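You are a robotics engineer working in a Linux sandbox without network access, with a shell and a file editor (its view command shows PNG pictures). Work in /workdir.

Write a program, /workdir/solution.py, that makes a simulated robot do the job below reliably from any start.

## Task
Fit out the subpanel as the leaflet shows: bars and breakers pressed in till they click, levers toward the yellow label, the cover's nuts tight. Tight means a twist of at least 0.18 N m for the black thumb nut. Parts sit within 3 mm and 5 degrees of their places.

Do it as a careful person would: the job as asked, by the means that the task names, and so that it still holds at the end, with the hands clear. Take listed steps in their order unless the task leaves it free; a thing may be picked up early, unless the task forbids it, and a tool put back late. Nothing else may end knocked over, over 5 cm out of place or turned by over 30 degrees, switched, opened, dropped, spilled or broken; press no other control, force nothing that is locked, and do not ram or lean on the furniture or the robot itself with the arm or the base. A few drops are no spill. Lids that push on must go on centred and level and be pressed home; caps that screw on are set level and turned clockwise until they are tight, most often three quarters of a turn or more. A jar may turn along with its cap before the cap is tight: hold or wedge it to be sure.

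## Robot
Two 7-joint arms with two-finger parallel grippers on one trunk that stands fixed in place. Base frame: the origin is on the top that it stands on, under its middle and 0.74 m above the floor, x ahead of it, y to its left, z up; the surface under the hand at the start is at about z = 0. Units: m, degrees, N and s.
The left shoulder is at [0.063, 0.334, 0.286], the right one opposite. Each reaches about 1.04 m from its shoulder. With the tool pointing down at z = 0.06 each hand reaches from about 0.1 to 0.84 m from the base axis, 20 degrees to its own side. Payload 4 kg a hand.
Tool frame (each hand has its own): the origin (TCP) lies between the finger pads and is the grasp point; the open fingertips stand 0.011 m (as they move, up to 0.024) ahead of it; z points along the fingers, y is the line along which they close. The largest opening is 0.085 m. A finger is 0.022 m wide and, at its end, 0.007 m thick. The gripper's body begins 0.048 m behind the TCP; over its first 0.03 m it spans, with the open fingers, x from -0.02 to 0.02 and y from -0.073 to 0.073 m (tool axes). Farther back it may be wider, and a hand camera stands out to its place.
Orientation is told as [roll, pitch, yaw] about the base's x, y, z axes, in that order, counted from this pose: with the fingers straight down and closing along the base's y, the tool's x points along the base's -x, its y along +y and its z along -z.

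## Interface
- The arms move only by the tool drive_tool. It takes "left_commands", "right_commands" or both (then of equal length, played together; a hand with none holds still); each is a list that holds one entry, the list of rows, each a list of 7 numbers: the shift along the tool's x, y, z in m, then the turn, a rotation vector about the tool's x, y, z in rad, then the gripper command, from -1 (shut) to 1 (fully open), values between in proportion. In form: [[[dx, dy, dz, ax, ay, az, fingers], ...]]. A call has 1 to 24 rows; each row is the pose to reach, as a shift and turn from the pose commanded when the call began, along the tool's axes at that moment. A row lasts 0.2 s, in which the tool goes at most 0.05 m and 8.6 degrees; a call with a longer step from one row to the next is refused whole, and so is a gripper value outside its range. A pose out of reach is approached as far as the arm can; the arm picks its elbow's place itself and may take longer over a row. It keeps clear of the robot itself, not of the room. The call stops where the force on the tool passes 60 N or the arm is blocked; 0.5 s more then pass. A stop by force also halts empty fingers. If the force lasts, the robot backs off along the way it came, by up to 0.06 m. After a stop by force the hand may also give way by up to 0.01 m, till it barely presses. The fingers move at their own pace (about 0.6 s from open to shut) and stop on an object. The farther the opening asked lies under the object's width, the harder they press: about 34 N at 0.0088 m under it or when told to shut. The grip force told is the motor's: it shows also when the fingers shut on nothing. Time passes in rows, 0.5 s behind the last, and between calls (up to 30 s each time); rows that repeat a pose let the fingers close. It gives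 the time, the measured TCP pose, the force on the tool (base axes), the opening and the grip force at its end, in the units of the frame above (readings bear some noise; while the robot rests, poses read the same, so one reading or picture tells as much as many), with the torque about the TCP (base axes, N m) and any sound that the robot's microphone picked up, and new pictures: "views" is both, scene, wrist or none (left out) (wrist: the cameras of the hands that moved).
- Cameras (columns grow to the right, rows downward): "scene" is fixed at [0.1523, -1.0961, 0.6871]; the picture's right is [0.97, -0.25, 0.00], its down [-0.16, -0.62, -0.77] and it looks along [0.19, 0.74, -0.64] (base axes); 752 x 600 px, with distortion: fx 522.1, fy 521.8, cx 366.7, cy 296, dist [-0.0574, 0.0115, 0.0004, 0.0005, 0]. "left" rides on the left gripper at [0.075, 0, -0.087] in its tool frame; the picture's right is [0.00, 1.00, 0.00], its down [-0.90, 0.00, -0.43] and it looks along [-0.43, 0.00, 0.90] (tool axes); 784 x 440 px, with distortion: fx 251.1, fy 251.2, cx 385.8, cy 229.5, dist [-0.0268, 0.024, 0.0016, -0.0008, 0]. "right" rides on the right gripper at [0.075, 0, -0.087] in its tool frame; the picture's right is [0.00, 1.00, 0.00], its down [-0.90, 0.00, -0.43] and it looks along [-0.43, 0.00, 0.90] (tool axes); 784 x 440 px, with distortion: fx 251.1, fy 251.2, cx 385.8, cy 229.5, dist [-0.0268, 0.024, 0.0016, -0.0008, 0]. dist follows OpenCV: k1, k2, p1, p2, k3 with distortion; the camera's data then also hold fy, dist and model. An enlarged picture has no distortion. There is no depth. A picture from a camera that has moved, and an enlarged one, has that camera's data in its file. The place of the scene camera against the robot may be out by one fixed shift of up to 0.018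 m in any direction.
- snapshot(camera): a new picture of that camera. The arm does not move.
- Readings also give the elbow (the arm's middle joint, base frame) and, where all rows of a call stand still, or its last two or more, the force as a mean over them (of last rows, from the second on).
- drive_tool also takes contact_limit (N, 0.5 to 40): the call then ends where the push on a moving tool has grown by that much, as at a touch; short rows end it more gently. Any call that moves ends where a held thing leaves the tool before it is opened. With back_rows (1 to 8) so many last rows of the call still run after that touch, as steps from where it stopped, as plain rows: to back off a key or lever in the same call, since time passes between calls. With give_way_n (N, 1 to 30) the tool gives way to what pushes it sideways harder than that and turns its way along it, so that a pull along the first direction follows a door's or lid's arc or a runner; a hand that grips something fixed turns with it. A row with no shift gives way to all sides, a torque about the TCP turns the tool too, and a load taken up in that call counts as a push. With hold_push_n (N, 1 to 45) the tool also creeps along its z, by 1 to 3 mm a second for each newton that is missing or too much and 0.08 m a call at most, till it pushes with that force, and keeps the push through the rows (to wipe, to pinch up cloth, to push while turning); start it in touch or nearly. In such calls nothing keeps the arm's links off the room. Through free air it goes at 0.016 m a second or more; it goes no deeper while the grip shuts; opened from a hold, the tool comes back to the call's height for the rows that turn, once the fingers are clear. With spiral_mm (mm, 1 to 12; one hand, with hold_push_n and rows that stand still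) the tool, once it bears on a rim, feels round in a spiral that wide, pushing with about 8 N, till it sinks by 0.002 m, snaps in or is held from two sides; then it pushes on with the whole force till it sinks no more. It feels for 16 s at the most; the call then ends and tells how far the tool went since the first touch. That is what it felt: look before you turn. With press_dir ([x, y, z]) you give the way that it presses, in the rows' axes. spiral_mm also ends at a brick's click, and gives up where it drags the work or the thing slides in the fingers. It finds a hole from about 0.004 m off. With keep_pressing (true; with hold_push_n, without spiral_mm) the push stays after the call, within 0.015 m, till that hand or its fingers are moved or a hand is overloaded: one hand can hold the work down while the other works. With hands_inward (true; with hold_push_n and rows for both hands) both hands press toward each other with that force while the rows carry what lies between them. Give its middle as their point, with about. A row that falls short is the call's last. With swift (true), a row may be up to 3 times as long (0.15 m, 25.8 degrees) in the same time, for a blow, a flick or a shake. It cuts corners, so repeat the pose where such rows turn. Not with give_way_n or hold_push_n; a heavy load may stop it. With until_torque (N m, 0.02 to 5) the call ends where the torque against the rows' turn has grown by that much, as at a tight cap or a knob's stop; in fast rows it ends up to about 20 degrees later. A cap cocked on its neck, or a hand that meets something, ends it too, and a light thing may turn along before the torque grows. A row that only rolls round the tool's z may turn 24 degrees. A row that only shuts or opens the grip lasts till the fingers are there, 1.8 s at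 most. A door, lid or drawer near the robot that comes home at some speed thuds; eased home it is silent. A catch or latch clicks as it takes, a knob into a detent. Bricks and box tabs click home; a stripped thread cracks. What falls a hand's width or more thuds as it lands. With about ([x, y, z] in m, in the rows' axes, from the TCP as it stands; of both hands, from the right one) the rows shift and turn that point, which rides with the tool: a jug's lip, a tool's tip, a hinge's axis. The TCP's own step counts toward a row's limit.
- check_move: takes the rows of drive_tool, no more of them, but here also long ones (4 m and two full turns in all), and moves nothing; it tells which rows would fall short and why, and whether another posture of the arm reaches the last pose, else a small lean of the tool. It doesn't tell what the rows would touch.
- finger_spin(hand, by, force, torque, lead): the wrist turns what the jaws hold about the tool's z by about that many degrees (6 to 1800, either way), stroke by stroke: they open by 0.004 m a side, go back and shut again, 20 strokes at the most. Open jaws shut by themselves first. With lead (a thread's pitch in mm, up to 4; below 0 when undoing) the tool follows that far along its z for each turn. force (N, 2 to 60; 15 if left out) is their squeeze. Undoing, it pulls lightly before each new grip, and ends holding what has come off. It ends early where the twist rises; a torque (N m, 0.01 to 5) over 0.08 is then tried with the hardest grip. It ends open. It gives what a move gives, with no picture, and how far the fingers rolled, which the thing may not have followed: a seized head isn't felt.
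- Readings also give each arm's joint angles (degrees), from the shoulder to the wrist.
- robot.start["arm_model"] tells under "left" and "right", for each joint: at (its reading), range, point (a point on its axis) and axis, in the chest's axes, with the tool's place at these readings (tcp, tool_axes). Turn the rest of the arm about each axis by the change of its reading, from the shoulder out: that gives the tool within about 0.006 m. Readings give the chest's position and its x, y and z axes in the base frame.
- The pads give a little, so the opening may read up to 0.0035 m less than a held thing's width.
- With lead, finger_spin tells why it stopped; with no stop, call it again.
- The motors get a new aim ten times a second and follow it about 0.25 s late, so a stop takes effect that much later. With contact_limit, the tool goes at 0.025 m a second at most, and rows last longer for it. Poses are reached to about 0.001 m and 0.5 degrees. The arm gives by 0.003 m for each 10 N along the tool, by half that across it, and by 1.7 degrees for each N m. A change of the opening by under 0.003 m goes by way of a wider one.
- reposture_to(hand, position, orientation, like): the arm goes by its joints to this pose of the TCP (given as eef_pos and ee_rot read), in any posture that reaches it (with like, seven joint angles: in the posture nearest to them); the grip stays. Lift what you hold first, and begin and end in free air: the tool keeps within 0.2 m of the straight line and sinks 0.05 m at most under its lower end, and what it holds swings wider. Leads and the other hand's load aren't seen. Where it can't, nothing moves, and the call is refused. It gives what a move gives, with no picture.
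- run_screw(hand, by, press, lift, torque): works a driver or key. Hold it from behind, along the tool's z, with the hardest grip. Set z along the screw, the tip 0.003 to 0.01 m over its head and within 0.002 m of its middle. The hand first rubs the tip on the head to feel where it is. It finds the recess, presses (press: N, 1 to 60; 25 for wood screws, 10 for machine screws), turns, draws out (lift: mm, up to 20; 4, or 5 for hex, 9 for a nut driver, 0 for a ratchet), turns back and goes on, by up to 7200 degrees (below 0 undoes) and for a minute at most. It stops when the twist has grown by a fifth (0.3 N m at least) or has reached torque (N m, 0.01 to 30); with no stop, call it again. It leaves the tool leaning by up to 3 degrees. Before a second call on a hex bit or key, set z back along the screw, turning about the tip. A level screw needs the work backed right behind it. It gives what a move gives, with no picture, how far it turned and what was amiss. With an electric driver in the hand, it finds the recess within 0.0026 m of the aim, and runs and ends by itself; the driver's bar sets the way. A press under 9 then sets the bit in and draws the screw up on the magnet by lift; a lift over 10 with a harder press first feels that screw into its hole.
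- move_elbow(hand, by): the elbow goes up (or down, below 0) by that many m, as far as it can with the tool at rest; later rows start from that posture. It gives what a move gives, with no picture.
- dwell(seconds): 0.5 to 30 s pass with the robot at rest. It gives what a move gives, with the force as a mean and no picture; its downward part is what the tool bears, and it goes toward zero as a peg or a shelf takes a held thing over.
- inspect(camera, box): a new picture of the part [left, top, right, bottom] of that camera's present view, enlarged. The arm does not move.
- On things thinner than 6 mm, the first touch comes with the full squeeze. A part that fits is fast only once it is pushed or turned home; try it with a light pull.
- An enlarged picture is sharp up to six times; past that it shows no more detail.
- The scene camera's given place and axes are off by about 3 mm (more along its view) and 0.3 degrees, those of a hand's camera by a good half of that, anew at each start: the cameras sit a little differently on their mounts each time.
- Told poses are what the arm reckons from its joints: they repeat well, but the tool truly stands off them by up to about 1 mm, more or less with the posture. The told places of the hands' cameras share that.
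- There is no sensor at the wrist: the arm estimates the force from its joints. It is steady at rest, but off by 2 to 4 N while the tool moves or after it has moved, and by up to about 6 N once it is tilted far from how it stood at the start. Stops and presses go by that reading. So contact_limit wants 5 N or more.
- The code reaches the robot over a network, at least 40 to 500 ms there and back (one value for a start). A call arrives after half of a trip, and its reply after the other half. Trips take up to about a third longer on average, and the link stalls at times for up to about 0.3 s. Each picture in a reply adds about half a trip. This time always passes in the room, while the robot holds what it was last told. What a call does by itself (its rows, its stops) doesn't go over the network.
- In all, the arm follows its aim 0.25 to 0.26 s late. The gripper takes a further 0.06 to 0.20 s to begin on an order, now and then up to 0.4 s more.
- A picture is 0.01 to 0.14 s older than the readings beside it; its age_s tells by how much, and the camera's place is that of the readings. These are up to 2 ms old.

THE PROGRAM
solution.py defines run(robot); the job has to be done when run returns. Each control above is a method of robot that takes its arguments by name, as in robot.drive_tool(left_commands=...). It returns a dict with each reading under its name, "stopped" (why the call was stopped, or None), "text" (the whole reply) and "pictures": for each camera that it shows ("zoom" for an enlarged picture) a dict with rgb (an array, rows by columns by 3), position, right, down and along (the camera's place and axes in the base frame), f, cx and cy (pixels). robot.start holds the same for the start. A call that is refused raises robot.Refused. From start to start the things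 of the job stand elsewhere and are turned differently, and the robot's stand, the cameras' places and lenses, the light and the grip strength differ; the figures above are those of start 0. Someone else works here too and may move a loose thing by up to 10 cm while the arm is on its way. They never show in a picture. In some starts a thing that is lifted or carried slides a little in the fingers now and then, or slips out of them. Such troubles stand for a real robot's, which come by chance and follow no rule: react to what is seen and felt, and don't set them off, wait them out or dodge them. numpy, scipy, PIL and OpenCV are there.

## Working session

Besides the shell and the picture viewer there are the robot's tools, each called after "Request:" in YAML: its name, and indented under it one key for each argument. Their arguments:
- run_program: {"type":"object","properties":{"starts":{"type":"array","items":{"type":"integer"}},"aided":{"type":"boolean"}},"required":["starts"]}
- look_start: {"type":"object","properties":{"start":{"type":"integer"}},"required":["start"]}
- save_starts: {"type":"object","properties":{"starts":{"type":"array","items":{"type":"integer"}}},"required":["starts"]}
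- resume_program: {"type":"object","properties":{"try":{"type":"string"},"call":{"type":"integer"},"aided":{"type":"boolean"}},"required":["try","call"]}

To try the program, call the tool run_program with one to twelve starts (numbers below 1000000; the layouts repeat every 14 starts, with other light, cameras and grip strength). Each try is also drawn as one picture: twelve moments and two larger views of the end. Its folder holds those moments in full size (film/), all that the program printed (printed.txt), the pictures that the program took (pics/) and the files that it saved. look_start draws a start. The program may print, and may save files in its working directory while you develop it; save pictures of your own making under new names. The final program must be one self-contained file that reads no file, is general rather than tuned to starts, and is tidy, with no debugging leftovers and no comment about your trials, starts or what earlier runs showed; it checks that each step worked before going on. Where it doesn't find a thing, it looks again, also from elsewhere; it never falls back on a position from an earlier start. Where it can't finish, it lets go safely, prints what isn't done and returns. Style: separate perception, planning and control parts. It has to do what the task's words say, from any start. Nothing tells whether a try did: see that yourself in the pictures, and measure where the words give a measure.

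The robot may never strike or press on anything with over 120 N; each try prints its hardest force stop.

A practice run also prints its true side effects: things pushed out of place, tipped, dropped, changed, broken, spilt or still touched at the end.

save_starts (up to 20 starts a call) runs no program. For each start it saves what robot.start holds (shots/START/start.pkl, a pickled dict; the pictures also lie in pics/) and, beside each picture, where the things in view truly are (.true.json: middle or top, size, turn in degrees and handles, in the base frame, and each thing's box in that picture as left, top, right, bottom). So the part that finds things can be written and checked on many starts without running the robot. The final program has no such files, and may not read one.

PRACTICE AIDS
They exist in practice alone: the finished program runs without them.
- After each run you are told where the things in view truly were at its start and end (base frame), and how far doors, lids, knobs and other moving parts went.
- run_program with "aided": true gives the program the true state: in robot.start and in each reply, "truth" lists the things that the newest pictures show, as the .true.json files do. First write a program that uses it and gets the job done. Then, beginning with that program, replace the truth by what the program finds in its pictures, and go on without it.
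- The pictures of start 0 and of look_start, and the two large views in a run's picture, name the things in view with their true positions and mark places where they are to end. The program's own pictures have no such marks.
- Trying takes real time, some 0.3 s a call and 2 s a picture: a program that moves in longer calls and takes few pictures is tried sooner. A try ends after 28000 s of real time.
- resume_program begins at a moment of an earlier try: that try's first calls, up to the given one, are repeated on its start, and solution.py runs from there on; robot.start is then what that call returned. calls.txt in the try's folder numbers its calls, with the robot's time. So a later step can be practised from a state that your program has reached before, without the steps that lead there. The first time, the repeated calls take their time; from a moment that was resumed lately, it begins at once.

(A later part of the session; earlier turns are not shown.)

```bash
cd /workdir; cat src/00_head.py src/10_shape.py src/15_models.py src/17_kinds.py
```

```text
"""Fit out the subpanel: bars, breakers, grommets, cover and thumb nuts, in the leaflet's order.

The file has five parts: geometry and the models of the things, perception, planning, control, and the job itself.
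Poses are 4 x 4 matrices in the base frame, lengths are in metres (the models' tables are in millimetres).
"""
import collections
import functools
import itertools
import math

import cv2
import numpy as np
from scipy.spatial.distance import cdist
from scipy.spatial.transform import Rotation

MM = 0.001
UP = np.array([0.0, 0.0, 1.0])
TOOL_DOWN = np.diag([-1.0, 1.0, -1.0])


class Trouble(Exception):
    """A step did not work out."""


# ======================================================================================================================
# Geometry
# ======================================================================================================================

def frame(position=(0, 0, 0), axes=None):
    pose = np.eye(4)
    pose[:3, 3] = position
    if axes is not None:
        pose[:3, :3] = axes
    return pose


def shift(x=0.0, y=0.0, z=0.0):
    return frame((x, y, z))


def rotation(vector):
    return cv2.Rodrigues(np.asarray(vector, float))[0]


def rotation_vector(axes):
    return Rotation.from_matrix(axes).as_rotvec()


def turn(axis, degrees):
    return frame(axes=rotation(np.eye(3)['xyz'.index(axis)] * math.radians(degrees)))


def standing(x, y, z, yaw):
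    return shift(x, y, z) @ turn('z', yaw)


def inverse(pose):
    axes = pose[:3, :3].T
    return frame(-axes @ pose[:3, 3], axes)


def carry(pose, points):
    return np.asarray(points) @ pose[:3, :3].T + pose[:3, 3]


def nudged(pose, twist, pivot):
    """The pose moved by (x, y, z) and turned by a rotation vector, both in the pivot's frame."""
    return pivot @ frame(twist[:3], rotation(twist[3:])) @ inverse(pivot) @ pose


def pointing_down(x, y, z, yaw):
    return standing(x, y, z, yaw) @ frame(axes=TOOL_DOWN)


def yaw_of(pose):
    return math.degrees(math.atan2(pose[1, 0], pose[0, 0]))


def tilt_of(pose):
    return math.degrees(math.acos(np.clip(pose[2, 2], -1, 1)))


def distance(a, b):
    return float(np.linalg.norm(a[:3, 3] - b[:3, 3]))


def angle_between(a, b):
    return math.degrees(np.linalg.norm(rotation_vector(a[:3, :3].T @ b[:3, :3])))


def unit(vectors):
    return vectors / np.maximum(np.linalg.norm(vectors, axis=-1, keepdims=True), 1e-12)


def blend(a, b, share):
    spin = rotation_vector(a[:3, :3].T @ b[:3, :3])
    return frame(a[:3, 3] + share * (b[:3, 3] - a[:3, 3]), a[:3, :3] @ rotation(share * spin))


# ======================================================================================================================
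# Models of the things
# ======================================================================================================================

COLOURS = {
    'table': (215, 160, 100), 'hand': (30, 27, 24), 'black': (40, 38, 35), 'grey': (125, 118, 108),
    'rim': (195, 182, 168), 'plate': (210, 198, 185), 'board': (190, 120, 60), 'copper': (245, 150, 65),
    'red': (195, 35, 28), 'yellow': (235, 180, 35), 'blue': (45, 90, 180), 'green': (50, 145, 55),
    'white': (238, 230, 212), 'steel': (205, 195, 182), 'brass': (225, 175, 60), 'rust': (190, 95, 35)}
MATERIALS = list(COLOURS)
PALETTE = np.array(list(COLOURS.values()), float)
TABLE, HAND = MATERIALS.index('table'), MATERIALS.index('hand')


def box(material, x, y, z):
    """A box; each side is a (from, to) pair or a width about the middle, in millimetres."""
    spans = [sorted(s) if np.ndim(s) else (-s / 2, s / 2) for s in (x, y, z)]
    return MATERIALS.index(material), False, np.array(spans, float).T * MM


def drum(material, x, y, diameter, z):
    """An upright cylinder."""
    r = diameter / 2
    return MATERIALS.index(material), True, np.array([(x - r, x + r), (y - r, y + r), z], float).T * MM


class Shape:
    """A rigid thing made of boxes and upright cylinders, with points spread along its edges."""

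    def __init__(self, solids, spacing=3.0):
        self.solids, self.spacing = solids, spacing
        self.material = np.array([s[0] for s in solids])
        self.round = np.array([s[1] for s in solids])
        self.low, self.high = (np.array([s[2][i] for s in solids]) for i in (0, 1))
        self.middle = (self.low.min(0) + self.high.max(0)) / 2
        self.size = self.high.max(0) - self.low.min(0)
        self.radius = np.linalg.norm(self.size) / 2
        self.corners = self.middle + self.size * np.array(list(itertools.product((-0.5, 0.5), repeat=3)))
        self.counts = np.maximum(np.round((self.high - self.low) / (spacing * MM)), 1).astype(int)
        points, tangents = [], []
        for low, high, is_round, count in zip(self.low, self.high, self.round, self.counts):
            if is_round:
                angle = np.linspace(0, 2 * np.pi, max(10, 3 * count[0]), endpoint=False)
                ring = np.stack([np.cos(angle), np.sin(angle), 0 * angle], 1)
                for z in (low[2], high[2]):
                    points.append(np.r_[(low + high)[:2] / 2, z] + ring * (high - low)[0] / 2)
                    tangents.append(np.cross(UP, ring))
                continue
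            for axis, a, b in itertools.product(range(3), (low, high), (low, high)):
                edge = np.empty((count[axis], 3))
                edge[:, axis] = low[axis] + (high - low)[axis] * (np.arange(count[axis]) + 0.5) / count[axis]
                edge[:, (axis + 1) % 3], edge[:, (axis + 2) % 3] = a[(axis + 1) % 3], b[(axis + 2) % 3]
                if (high - low)[axis] > 1.5 * MM:
                    points.append(edge)
                    tangents.append(np.tile(np.eye(3)[axis], (count[axis], 1)))
        self.points, self.tangents = np.vstack(points), np.vstack(tangents)

    def joined(self, other, offset):
        """This shape with another one fixed to it."""
        return Shape(self.solids + [(*solid[:2], solid[2] + offset) for solid in other.solids], self.spacing)

    def edges(self, eye):
        """Edge points and their directions, with the cylinders' outlines as seen from the eye."""
        points, tangents = [self.points], [self.tangents]
        for low, high, count in zip(self.low[self.round], self.high[self.round], self.counts[self.round]):
            centre, radius = (low + high)[:2] / 2, (high - low)[0] / 2
            away = eye[:2] - centre
            spread = math.acos(min(1.0, radius / max(np.linalg.norm(away), 1e-9)))
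            z = low[2] + (high - low)[2] * (np.arange(count[2]) + 0.5) / count[2]
            for angle in math.atan2(away[1], away[0]) + np.array([-spread, spread]):
                x, y = centre + radius * np.array([math.cos(angle), math.sin(angle)])
                points.append(np.stack([x + 0 * z, y + 0 * z, z], 1))
                tangents.append(np.tile(UP, (len(z), 1)))
        return np.vstack(points), np.vstack(tangents)

    def cast(self, eye, rays):
        """For unit rays from the eye: how far each goes before it meets the shape, and the material there."""
        depth, material = np.full(len(rays), np.inf), np.full(len(rays), TABLE)
        to_middle = self.middle - eye
        close = np.flatnonzero(np.linalg.norm(np.cross(rays, to_middle), axis=1) < self.radius)
        if not len(close):
            return depth, material
        rays = np.where(np.abs(rays[close]) < 1e-9, 1e-9, rays[close])
        enter, leave = -np.inf, np.inf
        for axis in range(3):
            a = (self.low[:, axis] - eye[axis])[None] / rays[:, axis, None]
            b = (self.high[:, axis] - eye[axis])[None] / rays[:, axis, None]
            enter, leave = np.maximum(enter, np.minimum(a, b)), np.minimum(leave, np.maximum(a, b))
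        if self.round.any():
            offset = eye[:2] - (self.low + self.high)[self.round, :2] / 2
            radius = (self.high - self.low)[self.round, 0] / 2
            a, b = (rays[:, :2] ** 2).sum(1)[:, None], rays[:, :2] @ offset.T
            square = b * b - a * ((offset ** 2).sum(1) - radius ** 2)
            root = np.sqrt(np.maximum(square, 0))
            enter[:, self.round] = np.where(square > 0, np.maximum(enter[:, self.round], (-b - root) / a), np.inf)
            leave[:, self.round] = np.minimum(leave[:, self.round], (-b + root) / a)
        enter = np.where((enter < leave) & (enter > 0), enter, np.inf)
        first = enter.argmin(1)
        depth[close] = enter[np.arange(len(rays)), first]
        material[close] = np.where(np.isfinite(depth[close]), self.material[first], TABLE)
        return depth, material

    def gap(self, points):
        """Distance from each point to the shape; below zero inside."""
        off = np.abs(points[:, None] - (self.low + self.high) / 2)
        half = (self.high - self.low) / 2
        over = off - half
        radial = np.linalg.norm(off[:, self.round, :2], axis=2) - half[self.round, 0]
        over[:, self.round, 0], over[:, self.round, 1] = radial, np.minimum(radial, 0)
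        return (np.linalg.norm(np.maximum(over, 0), axis=2) + np.minimum(over.max(2), 0)).min(1)


# The housing's frame: x along the row of slots, left to right as seen from the yellow label, which is on the -y wall.
SLOT_PITCH, RIM_HEIGHT, STUD_TOP = 25.4, 71.0, 87.0
STUDS = ((-134.2, -74.0), (134.2, 74.0))


def housing_shape():
    solids = [box('board', 340, 224, (0, 20)), box('grey', 309, 193, (20, 24)), box('black', 211.5, 76, (24, 29.3))]
    for side, (x, y) in zip((-1, 1), STUDS):
        ends = (side * 155.1, side * 151.1)
        for material, wall, notch in (('grey', (20, 70.7), (20, 44.1)), ('rim', (70.7, RIM_HEIGHT), (44.1, 44.4))):
            solids += [box(material, 310.2, (side * 97.1, side * 93.1), wall), box(material, ends, 31, notch),
                       box(material, ends, (15.5, 93.1), wall), box(material, ends, (-93.1, -15.5), wall)]
        solids += [drum('grey', x, y, 18.2, (24, 70.7)), drum('rim', x, y, 18.2, (70.7, RIM_HEIGHT)),
                   drum('steel', x, y, 6, (RIM_HEIGHT, STUD_TOP - 1)),
                   box('black', 211.5, (side * 38, side * 43.1), (24, 38)),
                   box('black', 117.3, (side * 55.45, side * 76.75), (24, 33.8))]
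    for i in range(9):
        x = (i - 4) * SLOT_PITCH
        solids.append(box('black', (x - 0.8, x + 0.8), 76, (29.3, 36)))
    for i in range(8):
        x, y = (i - 3.5) * SLOT_PITCH, 10 * (-1) ** i
        solids.append(box('copper', (x - 7, x + 7), (y - 14.3, y + 14.3), (29.3, 29.55)))
    return Shape(solids, 5)


def cover_shape():
    solids = []
    for side, (x, y) in zip((-1, 1), STUDS):
        solids += [box('plate', 310, (side * 26.2, side * 97), (0, 3)), box('plate', (side * 103.5, side * 155), 52.4, (0, 3)),
                   box('black', 69, (side * 55.5, side * 66.5), (3, 21)), drum('black', x, y, 7.6, (2.9, 3.05))]
    return Shape(solids, 4)


def breaker_shape(colour, poles=1):
    """The lever is toward -y."""
    extra = (poles - 1) * SLOT_PITCH
    solids = [box('black', 22.6 + extra, 74.6, (0, 9)), box('black', 24.5 + extra, 75, (9, 40)),
              box(colour, 24.3 + extra, 49.8, (40, 55)), box('white', 19.2, (4.5, 19.7), (55, 55.1)),
              box('black', 12.2 + extra, (-16.7, -9.7), (55, 65))]
    solids += [drum('brass', (i - (poles - 1) / 2) * SLOT_PITCH, -31.4, 7.1, (40, 40.5)) for i in range(poles)]
    return Shape(solids, 2.5)


def bar_shape(base, strip):
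    solids = [box(base, 110, 14, (0, 14.5)), box(strip, 98.3, 8.4, (14.5, 23.2))]
    return Shape(solids + [drum('steel', (i - 3.5) * 12.1, 0, 5.6, (23.2, 24)) for i in range(8)], 2.5)


def grommet_shape():
    cheeks = [box('black', (side * 2.6, side * 7.3), 40.1, (0, 30.7)) for side in (-1, 1)]
    return Shape(cheeks + [box('black', 5.2, 29.6, (4, 30.7))], 1.5)


def nut_shape():
    return Shape([drum('black', 0, 0, 26.5, (7, 21)), drum('brass', 0, 0, 12, (0, 7))], 1.5)


def leaflet_shape():
    """The card, with its origin in the middle of the lower edge and y up its slope."""
    return Shape([box('white', 420, (0, 328), (-2, 0))], 12)


def leaflet_pose(x, y, yaw):
    return standing(x, y, 0, yaw) @ turn('x', 54)


HOUSING, LEAFLET = housing_shape(), leaflet_shape()

# The gripper, in the tool's frame.
FULL_OPENING = 0.0853
CAMERA_ON_TOOL = frame((0.075, 0, -0.087), Rotation.from_matrix([[0, -0.903, -0.429], [1, 0, 0], [0, -0.429, 0.903]]).as_matrix())


def fingertip(opening):
    """How far the fingertips stand ahead of the TCP."""
    return (math.sqrt(57.5 ** 2 - (37 - (FULL_OPENING - opening) / MM / 2) ** 2) - 33) * MM


@functools.cache
def gripper_shape(opening_mm, camera=True, pad=0.0):
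    """The gripper at an opening; `pad` makes it thicker all round."""
    inner, tip = opening_mm / 2, fingertip(opening_mm * MM) / MM

    def part(width, y, z):
        return box('hand', width + 2 * pad, (min(y) - pad, max(y) + pad), (min(z) - pad, max(z) + pad))

    solids = [part(30, (-22, 22), (-60, -45)), part(30, (-40, 40), (-95, -60)), drum('hand', 0, 0, 76, (-160, -95))]
    for s in (-1, 1):
        solids += [part(22, (s * inner, s * (inner + 7)), (tip - 37.5, tip)),
                   part(16, (s * (inner + 7), s * (inner + 12.5)), (tip - 38, tip - 6)),
                   part(27, (s * inner, s * (inner + 18)), (tip - 42, tip - 37.5)),
                   part(30, (s * inner, s * (inner + 31)), (tip - 54, tip - 42))]
        for share in (0.2, 0.5, 0.8):
            y, z = inner + 7 + share * (6 - inner), tip - 45 + share * (-33 - tip)
            solids.append(part(39, (s * (y - 9), s * (y + 9)), (z - 9, z + 9)))
            y, z = inner + 25 + share * (33 - inner), tip - 50 + share * (-28 - tip)
            solids.append(part(16, (s * (y - 9), s * (y + 9)), (z - 9, z + 9)))
    if camera:
        solids += [box('hand', (63, 94), 32, (-113, -77)), box('hand', (-55, -30), 30, (-118, -77)),
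                   box('hand', (30, 79), 96, (-172, -126))]
    return Shape(solids, 7)



# A grip closes along the thing's y turned by `yaw`, on faces `width` apart; the fingertips pass `centre` by `bite`.
Grip = collections.namedtuple('Grip', 'centre yaw width bite')


class Kind:
    """What is known of a sort of part beforehand. Lengths are given in millimetres.

    `grips` serve for fitting it and `spare_grips` for moving it about, `tumbles` are the turns from upright in which
    it can lie, `mark` is the colour that gives it away, `lead_in` is how far over its seat it begins to engage.
    """

    def __init__(self, name, shape, mark, grips, spare_grips=(), tumbles=(), turns=(0, 180), clicks=False, lead_in=8):
        self.name, self.shape, self.mark, self.turns = name, shape, mark, turns
        self.clicks, self.lead_in = clicks, lead_in * MM
        self.grips, self.spare_grips = ([Grip(np.array(c) * MM, yaw, w * MM, b * MM) for c, yaw, w, b in group]
                                        for group in (grips, spare_grips))
        self.rests = []
        for pose in [np.eye(4), *(turn(axis, degrees) for axis, degrees in tumbles)]:
            middle = carry(pose, shape.middle)
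            self.rests.append(shift(-middle[0], -middle[1], -carry(pose, shape.points)[:, 2].min()) @ pose)


def breaker_kind(colour, poles=1):
    across = 24.5 + (poles - 1) * SLOT_PITCH
    return Kind(f'{colour} breaker', breaker_shape(colour, poles), colour, [((0, 0, 48), 0, 49.8, 7)],
                [((0, 0, 48), 90, across, 10), ((0, 0, 22), 90, across, 8), ((0, 0, 22), 0, 75, 8)],
                [('y', 90), ('y', -90), ('x', 90), ('x', -90)], turns=(0,), clicks=True, lead_in=9)


def bar_kind(colour, strip):
    return Kind(f'{colour} bar', bar_shape(colour, strip), colour, [((0, 0, 19), 0, 8.4, 3.8)], [((0, 0, 9), 0, 14, 4)],
                [('x', 90), ('x', -90)], clicks=True, lead_in=5)


RED, YELLOW, BLUE, DOUBLE = breaker_kind('red'), breaker_kind('yellow'), breaker_kind('blue'), breaker_kind('green', 2)
GROUND_BAR, NEUTRAL_BAR = bar_kind('green', 'copper'), bar_kind('white', 'steel')
GROMMET = Kind('grommet', grommet_shape(), 'black', [((0, 0, 22), 90, 15, 6.5)], [((0, 0, 17), 0, 40, 6)],
               [('y', 90), ('x', 90), ('x', 180)], lead_in=31)
NUT = Kind('thumb nut', nut_shape(), 'black', [((0, 0, 14), yaw, 26, 3) for yaw in range(0, 180, 15)], (),
           [('y', 51), ('y', 90), ('y', 180)], turns=range(0, 360, 30), lead_in=7)
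COVER = Kind('cover', cover_shape(), 'white', [((0, y, 12), 0, 11, 6) for y in (-61, 61)], lead_in=24)

# The leaflet's steps: each part with its seat in the housing's frame (millimetres).
ROW = (RED, YELLOW, BLUE, RED, BLUE, YELLOW)
STEPS = [(GROUND_BAR, (0, -66.1, 32)), (NEUTRAL_BAR, (0, 66.1, 32)), (DOUBLE, (-3 * SLOT_PITCH, 0, 30)),
         *((kind, ((i - 1.5) * SLOT_PITCH, 0, 30)) for i, kind in enumerate(ROW)),
         (GROMMET, (-153.1, 0, 41.3)), (GROMMET, (153.1, 0, 41.3)), (COVER, (0, 0, 71.8)),
         *((NUT, (x, y, 75)) for x, y in STUDS)]


class Thing:
    """Something on the table, where it was last seen."""

    def __init__(self, shape, pose, kind=None, score=0.0):
        self.shape, self.pose, self.kind, self.score = shape, pose, kind, score

    @property
    def middle(self):
        return carry(self.pose, self.shape.middle)

    @property
    def corners(self):
        return carry(self.pose, self.shape.corners)


class Table:
    """All that has been seen. Until the leaflet is found, a slope across the whole table stands in for it."""

    def __init__(self):
        self.housing, self.parts, self.free_spots = None, [], np.empty((0, 3))
        self.leaflet = Thing(Shape([box('white', 2000, (0, 328), (-2, 0))], 50), leaflet_pose(0.48, 0, -90))

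    def things(self, without=()):
        return [t for t in (self.housing, self.leaflet, *self.parts) if t is not None and t not in without]

    def bodies(self, without=()):
        return [(t.shape, t.pose) for t in self.things(without)]
```

```bash
cd /workdir; cat src/20_fit.py src/30_find.py
```

```text
# ======================================================================================================================
# Perception: pictures, and models fitted to their edges
# ======================================================================================================================

class Picture:
    """One camera picture. `fix` corrects the told camera pose; `hand` is the gripper that hides a part of the view."""

    def __init__(self, data, fix=None, hand=()):
        self.rgb = np.asarray(data['rgb'])
        self.smooth = cv2.GaussianBlur(self.rgb, (0, 0), 0.7)
        axes = np.array([data['right'], data['down'], data['along']], float).T
        self.told = frame(data['position'], Rotation.from_matrix(axes).as_matrix())
        self.focal = np.array([data['f'], data.get('fy', data['f'])], float)
        self.centre = np.array([data['cx'], data['cy']], float)
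        self.lens = np.array(data.get('dist', np.zeros(5)), float)
        self.size = np.array(self.rgb.shape[1::-1])
        self.fix = np.zeros(6) if fix is None else fix
        self.hand = list(hand)

    @property
    def pose(self):
        return nudged(self.told, self.fix, self.told)

    @property
    def eye(self):
        return self.pose[:3, 3]

    def project(self, points, pose=None):
        local = carry(inverse(self.pose if pose is None else pose), points)
        flat = local[..., :2] / np.maximum(local[..., 2:], 1e-3)
        if self.lens.any():
            k1, k2, p1, p2, k3 = self.lens
            x, y = flat[..., 0], flat[..., 1]
            r2 = np.minimum(x * x + y * y, 9.0)
            gain = 1 + r2 * (k1 + r2 * (k2 + r2 * k3))
            flat = np.stack([x * gain + 2 * p1 * x * y + p2 * (r2 + 2 * x * x),
                             y * gain + p1 * (r2 + 2 * y * y) + 2 * p2 * x * y], -1)
        return self.centre + self.focal * flat

    def rays(self, pixels):
        flat = (np.asarray(pixels, float).reshape(-1, 1, 2) - self.centre) / self.focal
        if self.lens.any():
            flat = cv2.undistortPoints(flat, np.eye(3), self.lens)
        return unit(np.c_[flat[:, 0], np.ones(len(flat))]) @ self.pose[:3, :3].T

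    def on_level(self, pixels, z):
        """Where the pixels' rays meet the level z."""
        rays = self.rays(pixels)
        return self.eye + rays * ((z - self.eye[2]) / np.minimum(rays[:, 2], -1e-3))[:, None]

    def holds(self, pixels, border=2):
        return ((pixels > border) & (pixels < self.size - 1 - border)).all(-1)

    def shown(self, bodies):
        """A mask of the pixels in which any of these bodies, or the hand, should show."""
        pixels = np.stack(np.meshgrid(*(np.arange(1.5, n, 4) for n in self.size)), -1)
        depth = cast([*bodies, *self.hand], self.eye, self.rays(pixels))[0].reshape(pixels.shape[:2])
        mask = cv2.dilate(np.isfinite(depth).astype(np.uint8), np.ones((3, 3), np.uint8))
        return cv2.resize(mask, tuple(self.size.tolist()), interpolation=cv2.INTER_NEAREST) > 0

    def colours(self):
        """Masks of the colours that tell the parts apart."""
        red, green, blue = np.log(self.smooth + np.float32(8)).transpose(2, 0, 1)
        bright = self.smooth.max(2) / np.percentile(self.smooth.max(2), 80)
        masks = {'red': (red - green > 0.8) & (green - blue < 0.5), 'green': (green - red > 0.2) & (green - blue > 0.15),
                 'blue': (blue - green > 0.15) & (blue - red > 0.4),
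                 'yellow': (green - blue > 0.65) & (red - green < 0.42 * (green - blue)) & (bright > 0.4)}
        return {**masks, 'black': (bright < 0.4) & ~np.any(list(masks.values()), 0)}


def sample(image, pixels):
    pixels = pixels.astype(np.float32)
    return cv2.remap(image, pixels[..., 0], pixels[..., 1], cv2.INTER_LINEAR, borderMode=cv2.BORDER_REPLICATE).astype(np.float32)


def cast(bodies, eye, rays):
    """The depth and material that each ray meets first among (shape, pose) pairs."""
    depth, material = np.full(len(rays), np.inf), np.full(len(rays), TABLE)
    for shape, pose in bodies:
        found, kind = shape.cast(carry(inverse(pose), eye), rays @ pose[:3, :3])
        material, depth = np.where(found < depth, kind, material), np.minimum(found, depth)
    return depth, material


class Outline:
    """The edge points of a posed shape that a picture should show, each with the change of colour across it."""

    LEAST_CONTRAST = 45

    def __init__(self, picture, shape, pose, others=()):
        self.picture, eye = picture, picture.eye
        local, tangents = shape.edges(carry(inverse(pose), eye))
        index = np.flatnonzero(picture.holds(picture.project(carry(pose, local)), 3))
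        points = carry(pose, local[index])
        reach = np.linalg.norm(points - eye, axis=1)
        rays = unit(points - eye)
        bodies = [(shape, pose), *others, *picture.hand]
        seen = cast(bodies, eye, rays)[0] > reach - 0.4 * MM
        across = np.cross(rays, tangents[index] @ pose[:3, :3].T)
        seen &= np.linalg.norm(across, axis=1) > 0.25
        index, points, reach, rays, across = index[seen], points[seen], reach[seen], rays[seen], unit(across[seen])
        steps = np.array([-2.2, -0.3, 0.3, 2.2])[:, None, None] / picture.focal[0]
        sides = cast(bodies, eye, unit(rays + steps * across).reshape(-1, 3))[1].reshape(4, -1)
        change = PALETTE[sides[2]] - PALETTE[sides[1]]
        keep = (sides[0] == sides[1]) & (sides[2] == sides[3]) & (sides != HAND).all(0)
        keep &= np.linalg.norm(change, axis=1) > self.LEAST_CONTRAST
        self.index, self.sides, self.change = index[keep], sides[1:3, keep], unit(change[keep])
        self.local, points = local[self.index], points[keep]
        self.pixels = picture.project(points)
        self.along = unit(picture.project(points + 1e-4 * tangents[self.index] @ pose[:3, :3].T) - self.pixels)
        aside = (picture.project(points + 1e-4 * across[keep]) - self.pixels) / 1e-4
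        normal = self.along[:, ::-1] * (1, -1)
        self.normal = normal * np.sign((normal * aside).sum(1))[:, None]
        self.scale = float(np.median(np.abs((normal * aside).sum(1)))) if len(points) else 1.0

    def __len__(self):
        return len(self.local)

    def profiles(self, reach):
        """How steeply the colour changes in the expected way, at offsets (pixels) across each edge point."""
        step = max(0.5, reach / 30)
        offsets = np.arange(-math.ceil(reach / step) - 2, math.ceil(reach / step) + 3) * step
        line = self.pixels[:, None] + offsets[:, None] * self.normal[:, None]
        colour = sum(sample(self.picture.smooth, line + k * self.along[:, None]) for k in (-1.5, 0, 1.5)) / 3
        level = (colour * self.change[:, None]).sum(2)
        span = 2 if step < 0.8 else 1
        slope = level[:, 2 + span:level.shape[1] - 2 + span] - level[:, 2 - span:-2 - span]
        return offsets[2:-2], slope

    def strength(self, slope):
        """Slopes as shares from 0 to 1, high only at the steepest place around."""
        around = cv2.dilate(slope.astype(np.float32), np.ones((1, 9), np.uint8))
        return np.clip(slope / np.maximum(around, 1e-3), 0, 1) ** 3 * np.clip((slope - 3) / 22, 0, 1)

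    def match(self, reach):
        """The offset of the best edge within reach of each point, and a weight for it."""
        offsets, slope = self.profiles(reach)
        peaks = np.zeros_like(slope)
        peaks[:, 1:-1] = np.where((slope[:, 1:-1] >= slope[:, :-2]) & (slope[:, 1:-1] > slope[:, 2:]), slope[:, 1:-1], 0)
        best = np.clip((np.sqrt(np.maximum(peaks, 0)) * np.exp(-0.5 * (offsets / reach) ** 2)).argmax(1), 1, len(offsets) - 2)
        rows = np.arange(len(best))
        a, b, c = slope[rows, best - 1], slope[rows, best], slope[rows, best + 1]
        fine = np.clip((c - a) / np.maximum(2 * (2 * b - a - c), 1e-6), -0.5, 0.5)
        return offsets[best] + fine * (offsets[1] - offsets[0]), np.clip((peaks[rows, best] - 4) / 25, 0, 1)

    def offsets(self, pose, camera=None):
        """How far (pixels) the edge points move across their edges with another pose of the thing or the camera."""
        return ((self.picture.project(carry(pose, self.local), camera) - self.pixels) * self.normal).sum(1)


# A pose, and the share of the edges expected there that were found.
Fit = collections.namedtuple('Fit', 'pose score')


def twists(**ranges):
    """A grid of twists; each of x, y, z (mm) and rx, ry, rz (degrees) is given as (reach, step)."""
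    axes = []
    for name, size in zip(('x', 'y', 'z', 'rx', 'ry', 'rz'), spreads(1, 1, 1, 1, 1, 1)):
        reach, step = ranges.get(name, (0, 1))
        axes.append(np.arange(-int(reach / step), int(reach / step) + 1) * step * size)
    return np.stack(np.meshgrid(*axes), -1).reshape(-1, 6)


def spreads(x, y, z, rx, ry, rz):
    return np.r_[np.array([x, y, z]) * MM, np.radians([rx, ry, rz])]


def vote(pictures, shape, pose, grid, others=(), pivot=None):
    """The best of the poses that the grid's twists lead to, by the edges that each would explain."""
    pivot = frame(carry(pose, shape.middle)) if pivot is None else pivot
    total, count = np.zeros(len(grid)), 0
    for picture in pictures:
        outline = Outline(picture, shape, pose, others)
        if len(outline) < 5:
            continue
        slopes = np.stack([outline.offsets(nudged(pose, 1e-4 * e, pivot)) for e in np.eye(6)], 1) / 1e-4
        thin = max(1, len(outline) // 300)
        moved = slopes[::thin] @ grid.T
        offsets, slope = outline.profiles(min(np.abs(moved).max() + 2, 150))
        step = offsets[1] - offsets[0]
        blur = max(2, round(1.2 * MM * outline.scale / step))
        strength = cv2.dilate(outline.strength(slope)[::thin], np.ones((1, blur | 1), np.uint8))
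        strength = cv2.GaussianBlur(strength, (0, 0), sigmaX=0.5 * blur + 0.3, sigmaY=0.01)
        cells = np.clip(np.round((moved - offsets[0]) / step), 0, len(offsets) - 1).astype(np.int32)
        total += np.take_along_axis(strength, cells, 1).sum(0) * thin
        count += len(outline)
    return Fit(nudged(pose, grid[total.argmax()], pivot), total.max() / (count + 10)) if count else Fit(pose, 0.0)


def refine(pictures, shape, pose, spread, others=(), pivot=None, reaches=(2.5, 1.5, 0.8, 0.6), camera_spread=None):
    """Draw the pose onto the pictures' edges, sought within each of `reaches` (mm) in turn.

    `spread` tells how far the pose may stray. With `camera_spread`, the correction that the pictures share is fitted too.
    """
    pivot = frame(carry(pose, shape.middle)) if pivot is None else pivot
    state, score = np.zeros(6), 0.0
    if camera_spread is not None:
        state, spread = np.r_[state, pictures[0].fix], np.r_[spread, camera_spread]
    for reach in reaches:
        outlines = [o for o in (Outline(p, shape, nudged(pose, state[:6], pivot), others) for p in pictures) if len(o) >= 5]
        if not outlines:
            return Fit(pose, 0.0)

        def moved(s):
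            cameras = [nudged(o.picture.told, s[6:], o.picture.told) if len(s) > 6 else None for o in outlines]
            return np.concatenate([o.offsets(nudged(pose, s[:6], pivot), c) for o, c in zip(outlines, cameras)])

        slopes = np.stack([moved(state + 1e-5 * e) for e in np.eye(len(state))], 1) / 1e-5
        reach_px = [max(2.0, reach * MM * o.scale) for o in outlines]
        found, weight = (np.concatenate(v) for v in zip(*[o.match(r) for o, r in zip(outlines, reach_px)]))
        width = np.concatenate([np.full(len(o), r) for o, r in zip(outlines, reach_px)])
        noise = np.concatenate([np.full(len(o), 1.0 + 0.3 * MM * o.scale) for o in outlines])
        change = np.zeros(len(state))
        for narrow in (1.0, 0.6, 0.4, 0.4):
            w = weight / (1 + ((found - slopes @ change) / (narrow * width)) ** 2) ** 2 / noise ** 2
            normal = slopes.T @ (w[:, None] * slopes) + np.diag(spread ** -2.0)
            change = np.linalg.solve(normal, slopes.T @ (w * found) - state / spread ** 2)
        state = state + change
        if camera_spread is not None:
            pictures[0].fix[:] = state[6:]
        hit = np.abs(found - slopes @ change) < noise
        score = float((np.minimum(1.5 * weight, 1) * hit).sum() / (len(hit) + 5))
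    return Fit(nudged(pose, state[:6], pivot), score)


# ======================================================================================================================
# Perception: finding the things
# ======================================================================================================================

class TopView:
    """The table from straight above, sharp at one level, pieced together from pictures."""

    CELL = 0.003
    X, Y = np.arange(-0.06, 0.72, CELL), np.arange(-0.9, 0.9, CELL)

    def __init__(self, pictures, level):
        self.pictures, self.level = pictures, level
        self.points = np.stack(np.broadcast_arrays(self.X[None], self.Y[:, None], level), -1)
        self.pixels = [p.project(self.points) for p in pictures]
        slant = np.stack([np.where(p.holds(pixels) & (sample(p.shown([]).astype(np.uint8), pixels) == 0),
                                   np.linalg.norm(self.points - p.eye, axis=2) / (p.eye[2] - level), np.inf)
                          for p, pixels in zip(pictures, self.pixels)])
        self.source, self.seen = slant.argmin(0), slant.min(0) < 2

    def of(self, feature):
        """The map of a feature, which is a function of a picture."""
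        layers = np.stack([sample(feature(p), pixels) for p, pixels in zip(self.pictures, self.pixels)])
        return np.take_along_axis(layers, self.source[None], 0)[0]

    def slabs(self, length, width, sign, yaws=range(0, 180, 4), flanks=((0, 1), (0, -1), (1, 0), (-1, 0)), without=()):
        """Poses of the rectangles that are most clearly paler (sign 1) or darker (-1) than their flanks."""
        seen = self.seen & (self.of(lambda p: p.shown(without).astype(np.uint8)) == 0)
        layers = np.dstack([sign * self.of(lambda p: np.log(p.smooth[..., 2] + np.float32(25))) * seen, seen]).astype(np.float32)
        side = int(math.hypot(*seen.shape))
        cells, rim = np.maximum(np.round((np.array([length, width]) - 0.004) / self.CELL), 1).astype(int), 4
        found = []
        for yaw in yaws:
            warp = cv2.getRotationMatrix2D((len(self.X) / 2, len(self.Y) / 2), yaw, 1)
            warp[:, 2] += (side - np.array(seen.shape[::-1])) / 2
            turned = cv2.warpAffine(layers, warp, (side, side))

            def mean(size, unseen):
                total = cv2.blur(turned, tuple(size.tolist()))
                return np.where(total[..., 1] > 0.6, total[..., 0] / np.maximum(total[..., 1], 0.1), unseen)

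            around = [mean(np.array([rim, cells[1]]), 99), mean(np.array([cells[0], rim]), 99)]
            inside, steps = mean(cells, -99), []
            for flank in flanks:
                offset = np.array(flank) * ((cells + rim) // 2 + 2)
                steps.append(inside - np.roll(around[abs(flank[1])], -offset[::-1], (0, 1)))
            steps = np.clip(steps, -0.1, 0.6)
            score = cv2.blur((steps.min(0) + steps.mean(0)).astype(np.float32), (3, 3))
            for _ in range(3):
                _, best, _, peak = cv2.minMaxLoc(score)
                cv2.circle(score, peak, 15, -1, -1)
                x, y = cv2.invertAffineTransform(warp) @ (*peak, 1) * self.CELL + (self.X[0], self.Y[0])
                found.append((best, standing(x, y, 0, yaw)))
        poses = []
        for _, pose in sorted(found, key=lambda f: -f[0]):
            if all(distance(pose, p) > 0.03 for p in poses):
                poses.append(pose)
        return poses[:4]


def best_views(pictures, point, count):
    """The pictures that show the point from most nearly above."""
    showing = [p for p in pictures if p.holds(p.project(point), 12)]
    return sorted(showing, key=lambda p: np.linalg.norm((p.eye - point)[:2]))[:count]


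def settle_on(pictures, shape, guesses, others=(), reach=10, turn_reach=6):
    """The best fit near any of the guesses for something that rests on the table or on a tray."""
    grid = twists(x=(reach, 2), y=(reach, 2), rz=(turn_reach, min(turn_reach, math.degrees(0.002 / shape.radius))))
    fits = sorted((vote(pictures, shape, guess, grid, others) for guess in guesses), key=lambda f: -f.score)
    fits = [refine(pictures, shape, fit.pose, spreads(4, 4, 1.5, 0.1, 0.1, 6), others) for fit in fits[:2]]
    return max(fits, key=lambda f: f.score, default=Fit(np.eye(4), 0.0))


def find_large(pictures, shape, guesses):
    fits = [settle_on(best_views(pictures, guess[:3, 3], 2), shape, [guess], reach=16, turn_reach=4) for guess in guesses]
    return max(fits, key=lambda f: f.score)


def find_housing(pictures, shape=HOUSING):
    """By its dark row of slots. Which way round it stands is left open."""
    guesses = TopView(pictures, 0.034).slabs(0.2115, 0.086, -1)
    if shape is not HOUSING:
        guesses += TopView(pictures, 0.08).slabs(0.205, 0.052, -1)
        guesses += [guess @ turn('z', 180) for guess in guesses]
    return find_large(pictures, shape, guesses)


def label_evidence(pictures, pose):
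    """How much yellower the housing's front wall is than its back wall, from -1 to 1."""
    evidence = 0.0
    for side in (1, -1):
        points = carry(pose, np.array([(x, -97.3 * side, z) for x in range(-40, 41, 5) for z in range(38, 56, 3)]) * MM)
        shares = []
        for picture in pictures:
            pixels, facing = picture.project(points), -side * unit(picture.eye - points.mean(0)) @ pose[:3, 1]
            if facing > 0.15 and picture.holds(pixels).all():
                column, row = np.round(pixels).astype(int).T
                if not picture.shown([])[row, column].any():
                    red, green, blue = np.log(picture.smooth[row, column] + np.float32(8)).T
                    shares.append(np.mean((green - blue > 0.65) & (red - green < 0.6 * (green - blue))))
        evidence += side * max(shares, default=0.0)
    return evidence


def find_leaflet(pictures):
    """By the pale strip along its lower edge."""
    guesses = TopView(pictures, 0.006).slabs(0.42, 0.013, 1, range(-114, -64, 3), ((0, -1), (1, 0), (-1, 0)))
    guesses = [leaflet_pose(g[0, 3] - 0.005, g[1, 3], yaw_of(g)) for g in guesses if g[0, 3] > 0.4]
    return max((settle_on(pictures, LEAFLET, [g], reach=14, turn_reach=3) for g in guesses),
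               key=lambda f: f.score, default=Fit(np.eye(4), 0.0))


def colour_agreement(picture, kind, pose, others):
    """How well the black and the telling colour of a part, so posed, match those in the picture."""
    corners = picture.project(carry(pose, kind.shape.corners))
    margin = 0.003 * picture.focal[0] / np.linalg.norm(picture.eye - pose[:3, 3])
    low, high = np.clip(corners.min(0) - margin, 0, picture.size - 1), np.clip(corners.max(0) + margin, 0, picture.size - 1)
    pixels = np.stack(np.meshgrid(*np.linspace(low, high, 44).round().T), -1).reshape(-1, 2)
    rays, (column, row) = picture.rays(pixels), pixels.astype(int).T
    depth, material = cast([(kind.shape, pose)], picture.eye, rays)
    other_depth = cast([*others, *picture.hand], picture.eye, rays)[0]
    counted = np.isinf(other_depth) | (depth < other_depth)
    agreement = []
    for colour in {kind.mark, 'black'} & {MATERIALS[m] for m in kind.shape.material} & set(picture.colours):
        expected, found = material[counted] == MATERIALS.index(colour), picture.colours[colour][row, column][counted]
        agreement.append((expected & found).sum() / max((expected | found).sum(), 1))
    return float(np.mean(agreement)) if agreement else 0.8


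def judged(picture, kind, fit, others):
    return Thing(kind.shape, fit.pose, kind, math.sqrt(fit.score * colour_agreement(picture, kind, fit.pose, others)))


def part_on_ray(picture, kind, pixel, rests, others, level=0.002):
    """The best fit of a part whose telling colour has its middle at this pixel."""
    shape, found = kind.shape, []
    marked = shape.material == MATERIALS.index(kind.mark)
    mark = (shape.low[marked].min(0) + shape.high[marked].max(0)) / 2
    for rest in rests:
        span = 20 if kind is NUT and abs(rest[2, 2]) > 0.99 else 180 if kind.turns != (0,) and abs(rest[2, 2]) > 0.99 else 360
        guesses = []
        for pose in (standing(0, 0, level, yaw) @ rest for yaw in range(0, span, 20)):
            centre = carry(pose, mark)
            guesses.append(shift(*(picture.on_level(pixel, centre[2])[0] - centre)) @ pose)
        found.append(judged(picture, kind, settle_on([picture], shape, guesses, others, reach=6, turn_reach=10), others))
    return max(found, key=lambda t: t.score)


def blobs(picture, colour, others):
    """The middles of the patches of a colour that have a part's size and that no known thing explains."""
    pixels_per_mm = picture.focal[0] * MM / (picture.eye[2] - 0.03)
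    mask = (picture.colours[colour] & ~picture.shown(others)).astype(np.uint8)
    size = cv2.getStructuringElement(cv2.MORPH_ELLIPSE, (round(6 * pixels_per_mm) | 1,) * 2)
    mask = cv2.morphologyEx(mask, cv2.MORPH_OPEN if colour == 'black' else cv2.MORPH_CLOSE, size)
    for contour in cv2.findContours(mask, cv2.RETR_EXTERNAL, cv2.CHAIN_APPROX_SIMPLE)[0]:
        moments = cv2.moments(cv2.convexHull(contour))
        if moments['m00'] > 0:
            pixel = np.array([moments['m10'], moments['m01']]) / moments['m00']
            spot = picture.on_level(pixel, 0.03)[0]
            area = moments['m00'] * (((spot - picture.eye) @ picture.pose[:3, 2]) / picture.focal[0] / MM) ** 2
            if 150 < area < (3000 if colour == 'black' else 6000) and -0.04 < spot[0] < 0.66 and abs(spot[1]) < 0.88:
                yield pixel


def find_parts(pictures, wanted, known, least_score=0.55):
    """The wanted parts (a list of kinds) that show in the pictures besides the known bodies."""
    found, known = [], list(known)

    def keep(candidates):
        for part in sorted(candidates, key=lambda t: -t.score):
            alone = all(np.linalg.norm(part.middle - t.middle) > 0.015 or t.kind is COVER for t in found)
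            if part.score > least_score and alone and sum(t.kind is part.kind for t in found) < wanted.count(part.kind):
                found.append(part)
                known.append((part.shape, part.pose))

    if COVER in wanted:
        fit = find_large(pictures, COVER.shape, [shift(z=0.003) @ g for g in TopView(pictures, 0.007).slabs(0.207, 0.052, -1)])
        keep([Thing(COVER.shape, fit.pose, COVER, fit.score)])
    if NEUTRAL_BAR in wanted:
        seeds = [g[:3, 3] + 0.014 * UP for g in TopView(pictures, 0.016).slabs(0.106, 0.014, 1, range(0, 180, 6))]
        keep([part_on_ray(p, NEUTRAL_BAR, p.project(seed), NEUTRAL_BAR.rests, known)
              for seed in seeds for p in best_views(pictures, seed, 1)])
    for colour in ('green', 'blue', 'red', 'yellow', 'black'):
        kinds = [kind for kind in dict.fromkeys(wanted) if kind.mark == colour]
        candidates = []
        for picture, pixel in [(p, pixel) for p in pictures if kinds for pixel in blobs(p, colour, known)]:
            spot = picture.on_level(pixel, 0.03)[0]
            if any(t.score > 0.8 and np.linalg.norm((t.middle - spot)[:2]) < 0.02 for t in candidates):
                continue
            parts = [part_on_ray(picture, kind, pixel, kind.rests[:1], known) for kind in kinds]
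            if max(t.score for t in parts) < 0.8:
                parts += [part_on_ray(picture, kind, pixel, kind.rests[1:], known) for kind in kinds]
            candidates.append(max(parts, key=lambda t: t.score))
        keep(candidates)
    return found
```

```bash
cd /workdir; cat src/40_kin.py src/45_plan.py src/60_arm.py
```

```text
# ======================================================================================================================
# Planning: the arms' kinematics
# ======================================================================================================================

class Chain:
    """One arm's joints, from the model that the robot tells at its start. Angles are in radians."""

    WRIST_TO_TCP = 0.31
    MARGINS = np.radians([6, 6, 6, 0, 6, 6, 6])

    def __init__(self, start, side):
        model = start['arm_model'][side]
        chest = frame(start['chest position'], np.array(start['chest axes']).T)
        self.zero = np.radians(model['at'])
        self.low, self.high = np.radians(model['range']).T + np.array([self.MARGINS, -self.MARGINS])
        self.low[3], self.high[3] = self.low[3] + math.radians(8), self.high[3] - math.radians(1)
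        self.points, self.axes = carry(chest, model['point']), unit(np.array(model['axis']) @ chest[:3, :3].T)
        self.tool = chest @ frame(model['tcp'], Rotation.from_matrix(np.array(model['tool_axes']).T).as_matrix())
        self.cross = np.array([np.cross(np.eye(3), axis) for axis in self.axes])
        self.foot = self.points[0, :2]

    def forward(self, joints):
        """The tool's pose, and a point on each joint's axis with that axis."""
        change = (joints - self.zero)[:, None, None]
        turns = np.eye(3) + np.sin(change) * self.cross + (1 - np.cos(change)) * (self.cross @ self.cross)
        axes, offset = np.eye(3), np.zeros(3)
        points, directions = np.empty((7, 3)), np.empty((7, 3))
        for i in range(7):
            points[i], directions[i] = axes @ self.points[i] + offset, axes @ self.axes[i]
            axes = axes @ turns[i]
            offset = points[i] - axes @ self.points[i]
        return frame(offset, axes) @ self.tool, points, directions

    def swing(self, joints):
        """The first joint's angle that points the arm at where its wrist is in this posture."""
        x, y = self.forward(joints)[1][5, :2] - self.foot
        return math.atan2(y, x) * np.sign(self.axes[0, 2])

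    def solve(self, pose, near=None):
        """Joint angles for a tool pose with the elbow straight up, or None where there are none."""
        wrist = pose[:3, 3] - self.WRIST_TO_TCP * pose[:3, 2] - self.points[1]
        if not 0.22 < np.linalg.norm(wrist) < 0.75:
            return None
        if near is None:
            joints = np.radians([0.0, 25, 0, 90, 0, 65, 0])
            joints[0] = math.atan2(wrist[1], wrist[0]) * np.sign(self.axes[0, 2])
            tool, _, directions = self.forward(joints)
            spin = tool[:3, :3].T @ pose[:3, :3]
            joints[6] = math.atan2(spin[1, 0] - spin[0, 1], spin[0, 0] + spin[1, 1]) * np.sign(directions[6] @ tool[:3, 2])
        else:
            joints = near.copy()
        free = [0, 1, 3, 4, 5, 6]
        for _ in range(25):
            tool, points, directions = self.forward(joints)
            error = np.r_[pose[:3, 3] - tool[:3, 3], 0.3 * cv2.Rodrigues(pose[:3, :3] @ tool[:3, :3].T)[0][:, 0]]
            if np.abs(error).max() < 0.3 * MM:
                if near is None:
                    joints = (joints + np.pi) % (2 * np.pi) - np.pi
                return joints if ((joints > self.low) & (joints < self.high)).all() else None
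            slopes = np.vstack([np.cross(directions, tool[:3, 3] - points).T, 0.3 * directions.T])[:, free]
            step = slopes.T @ np.linalg.solve(slopes @ slopes.T + 1e-4 * np.eye(6), error)
            joints[free] += step / max(1, np.abs(step).max() / 0.5)
        return None

    def links(self, joints):
        """Balls that cover the column, upper arm, forearm and wrist: their centres, radii, and which link each is of."""
        tool, points, _ = self.forward(joints)
        corners = [np.r_[self.foot, 0.02], points[1], points[3], points[5], tool[:3, 3] - 0.15 * tool[:3, 2]]
        centres = np.vstack([np.linspace(a, b, 12) for a, b in itertools.pairwise(corners)])
        return centres, np.repeat([0.047, 0.055, 0.048, 0.043], 12), np.repeat(range(4), 12)



# ======================================================================================================================
# Planning: room, routes and grips
# ======================================================================================================================

TRAVEL_HEIGHT = 0.13
POLE = (np.linspace((0, 0, 0.03), (0, 0, 0.75), 13), np.full(13, 0.065))


def ball_gap(points, centres, radii):
    """Each point's distance from the nearest ball."""
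    return (cdist(points, centres) - radii).min(1)


def hand_points(tool, opening, load=None):
    """Points on the gripper, and on the load (a shape and its pose in the tool's frame)."""
    points = gripper_shape(round(opening / MM)).points
    return carry(tool, points if load is None else np.vstack([points, carry(load[1], load[0].points)]))


def raised(tool, opening, load=None):
    """The pose straight above at which the hand and its load pass over everything."""
    return shift(z=max(0.0, TRAVEL_HEIGHT - hand_points(tool, opening, load)[:, 2].min())) @ tool


class Planner:
    """Finds postures, routes and grips that keep clear of the things and of the robot itself."""

    def __init__(self, table, arms):
        self.table, self.arms = table, arms
        self.parking = {arm: arm.chain.solve(pointing_down(0.17, arm.outward * 0.67, 0.30, -60 * arm.outward)) for arm in arms}

    def other(self, arm):
        return self.arms[1 - self.arms.index(arm)]

    def gaps(self, points, without=()):
        """Each point's distance from the table and the things, as far as it is under 6 cm."""
        gaps = np.minimum(points[:, 2], 0.06)
        for shape, pose in self.table.bodies(without):
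            local = carry(inverse(pose), points)
            near = (np.abs(local - shape.middle) < shape.size / 2 + 0.06).all(1)
            if near.any():
                gaps[near] = np.minimum(gaps[near], shape.gap(local[near]))
        return gaps

    def arm_is_clear(self, arm, joints, points, other_joints, without=()):
        """Whether the links, and the given points of the hand, keep off the robot; and the links off the things."""
        centres, radii, link = arm.chain.links(joints)
        other = self.other(arm).chain
        hand = carry(other.forward(other_joints)[0], [(0, 0, -0.02), (0, 0, -0.09), (0.06, 0, -0.12)])
        balls = [np.concatenate(v) for v in zip(other.links(other_joints), (hand, np.full(3, 0.075)), POLE)]
        moving = link > 0
        return (ball_gap(points[::3], *balls).min() > 0.015
                and ball_gap(points[::3], centres[link < 2], radii[link < 2]).min() > 0.01
                and (ball_gap(centres[moving], *balls) - radii[moving]).min() > 0.015
                and (self.gaps(centres[moving], without) - radii[moving]).min() > 0.004)

    def is_free(self, arm, joints, opening, load=None, other_joints=None, without=()):
        """Whether the arm may pass through this posture on its travels."""
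        points = hand_points(arm.chain.forward(joints)[0], opening, load)
        other_joints = self.other(arm).joints if other_joints is None else other_joints
        return (points[:, 2].min() > TRAVEL_HEIGHT - 0.02 and self.gaps(points[::3], without).min() > 0.012
                and self.arm_is_clear(arm, joints, points, other_joints, without))

    def route(self, arm, goal, load=None):
        """Postures that lead from the present one to the goal, each within a short swing of the one before."""
        def drawn_in(swing, roll, height):
            joints = arm.chain.solve(pointing_down(*arm.chain.foot + (0.33, 0), height, 0) @ turn('z', 180))
            return np.r_[arm.chain.swing(swing), joints[1:6], roll[6]]

        def legs_are_free(postures):
            return all(self.is_free(arm, a + share * (b - a), arm.width, load) for a, b in itertools.pairwise(postures)
                       for share in np.linspace(0, 1, 2 + int(np.abs(b - a).max() / 0.08))[1:])

        start = arm.joints
        ways = [[]]
        for height in (0.25, 0.36):
            first, last = drawn_in(start, start, height), drawn_in(goal, goal, height)
            ways += [[(first + last) / 2], [first], [last], [first, last],
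                     [first, drawn_in(start, goal, height), last], [first, drawn_in(goal, start, height), last]]
        for way in sorted(ways, key=lambda w: travel([start, *w, goal])):
            if legs_are_free([start, *way, goal]):
                return [p for a, b in itertools.pairwise([start, *way, goal])
                        for p in np.linspace(a, b, 2 + int(abs(arm.chain.swing(b) - arm.chain.swing(a)) / 1.2))[1:]]
        raise Trouble(f'the {arm.side} arm has no free way')


def travel(postures):
    """About how many seconds the arm needs to pass through the postures."""
    return sum(0.8 + math.degrees(np.abs(b - a).max()) / 20 for a, b in itertools.pairwise(postures))

# ======================================================================================================================
# Control: one arm
# ======================================================================================================================

class Arm:
    """Moves one hand by poses in the base frame and takes its camera's pictures."""

    def __init__(self, robot, side):
        self.robot, self.side = robot, side
        self.chain, self.outward = Chain(robot.start, side), 1 if side == 'left' else -1
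        self.reply = robot.start
        self.aim, self.opening = self.pose, FULL_OPENING
        self.camera_fix = np.zeros(6)
        lens = robot.start['pictures'][side]
        self.focal, self.centre = lens['f'], np.array([lens['cx'], lens['cy']])
        self.picture_size = np.array(lens['rgb'].shape[1::-1])

    def reading(self, name):
        return np.array(self.reply[f'{self.side}_{name}'], float)

    @property
    def pose(self):
        return frame(self.reading('eef_pos'), Rotation.from_euler('xyz', self.reading('ee_rot'), degrees=True).as_matrix() @ TOOL_DOWN)

    @property
    def joints(self):
        return np.radians(self.reading('joint angles'))

    @property
    def width(self):
        return float(self.reading('gripper_width'))

    @property
    def stopped(self):
        return self.reply['stopped']

    def call(self, control, **arguments):
        try:
            self.reply = getattr(self.robot, control)(**arguments)
        except self.robot.Refused as refusal:
            raise Trouble(f'{control} was refused: {refusal}') from None
        return self.reply

    def rows(self, poses):
        fingers = float(np.clip(2 * self.opening / FULL_OPENING - 1, -1, 1))
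        steps = [inverse(self.aim) @ pose for pose in poses]
        return {f'{self.side}_commands': [[[*s[:3, 3].tolist(), *rotation_vector(s[:3, :3]).tolist(), fingers] for s in steps]]}

    def follow(self, poses, **options):
        """Drive through the poses, one to a row. Returns whether the last one was commanded without a stop."""
        for first in range(0, len(poses), 24):
            part = poses[first:first + 24]
            self.call('drive_tool', views='none', **self.rows(part), **options)
            self.aim = self.pose if self.stopped else part[-1]
            if self.stopped:
                return False
        return True

    def steps(self, waypoints, step, rest=0):
        """Rows along the waypoints, none longer than `step` or 7.5 degrees, easing in and out."""
        poses = [self.aim, *waypoints]
        lengths = [max(distance(a, b) / step, angle_between(a, b) / 7.5, 1e-6) for a, b in itertools.pairwise(poses)]
        marks = np.r_[0, np.cumsum(lengths)]
        sizes = np.ones(math.ceil(marks[-1] - 1e-3) or 1)
        if len(sizes) > 2:
            sizes = np.r_[0.35, 0.7, sizes[2:], 0.65, 0.3]
        rows = []
        for mark in np.cumsum(sizes) / sizes.sum() * marks[-1]:
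            i = min(np.searchsorted(marks, mark, 'right') - 1, len(lengths) - 1)
            rows.append(blend(poses[i], poses[i + 1], min(1.0, (mark - marks[i]) / lengths[i])))
        return rows + rows[-1:] * rest

    def move(self, *waypoints, step=0.044, rest=0, **options):
        return self.follow(self.steps(waypoints, step, rest), **options)

    def settle(self, target, tolerance=0.3 * MM):
        """Go to a pose nearby in free air and take out what error remains."""
        self.move(target, step=0.02, rest=1)
        for _ in range(2):
            if distance(self.pose, target) < tolerance and angle_between(self.pose, target) < 0.3:
                break
            self.follow([self.aim @ inverse(self.pose) @ target] * 2)

    def reposture(self, joints):
        pose = self.chain.forward(joints)[0]
        angles = Rotation.from_matrix(pose[:3, :3] @ TOOL_DOWN).as_euler('xyz', degrees=True)
        self.call('reposture_to', hand=self.side, position=pose[:3, 3].tolist(), orientation=angles.tolist(),
                  like=np.degrees(joints).tolist())
        self.aim = self.pose if self.stopped else pose
        return not self.stopped

    def set_fingers(self, opening):
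        self.opening = opening
        self.follow([self.aim])

    def look(self, points, least=0.0):
        """An enlarged picture that holds these points, and at least `least` metres around them."""
        camera = self.pose @ CAMERA_ON_TOOL
        local = carry(inverse(camera), np.atleast_2d(points))
        depth = np.maximum(local[:, 2:], 0.02)
        pixels = self.centre + self.focal * local[:, :2] / depth
        margin = self.focal * least / depth + 4
        low, high = (pixels - margin).min(0), (pixels + margin).max(0)
        low, high = np.clip(low, 0, self.picture_size), np.clip(high, 0, self.picture_size)
        size = self.picture_size * max(((high - low) / self.picture_size).max(), 1 / 6)
        corner = np.clip((low + high - size) / 2, 0, self.picture_size - size)
        return self.picture([*corner, *(corner + size)])

    def picture(self, window):
        reply = self.robot.inspect(camera=self.side, box=[int(round(v)) for v in window])
        data = reply['pictures']['zoom']
        hand = gripper_shape(round(self.width / MM), camera=False, pad=1.5)
        picture = Picture(data, self.camera_fix, [(hand, self.pose)])
        picture.tool = self.pose
        return picture
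```

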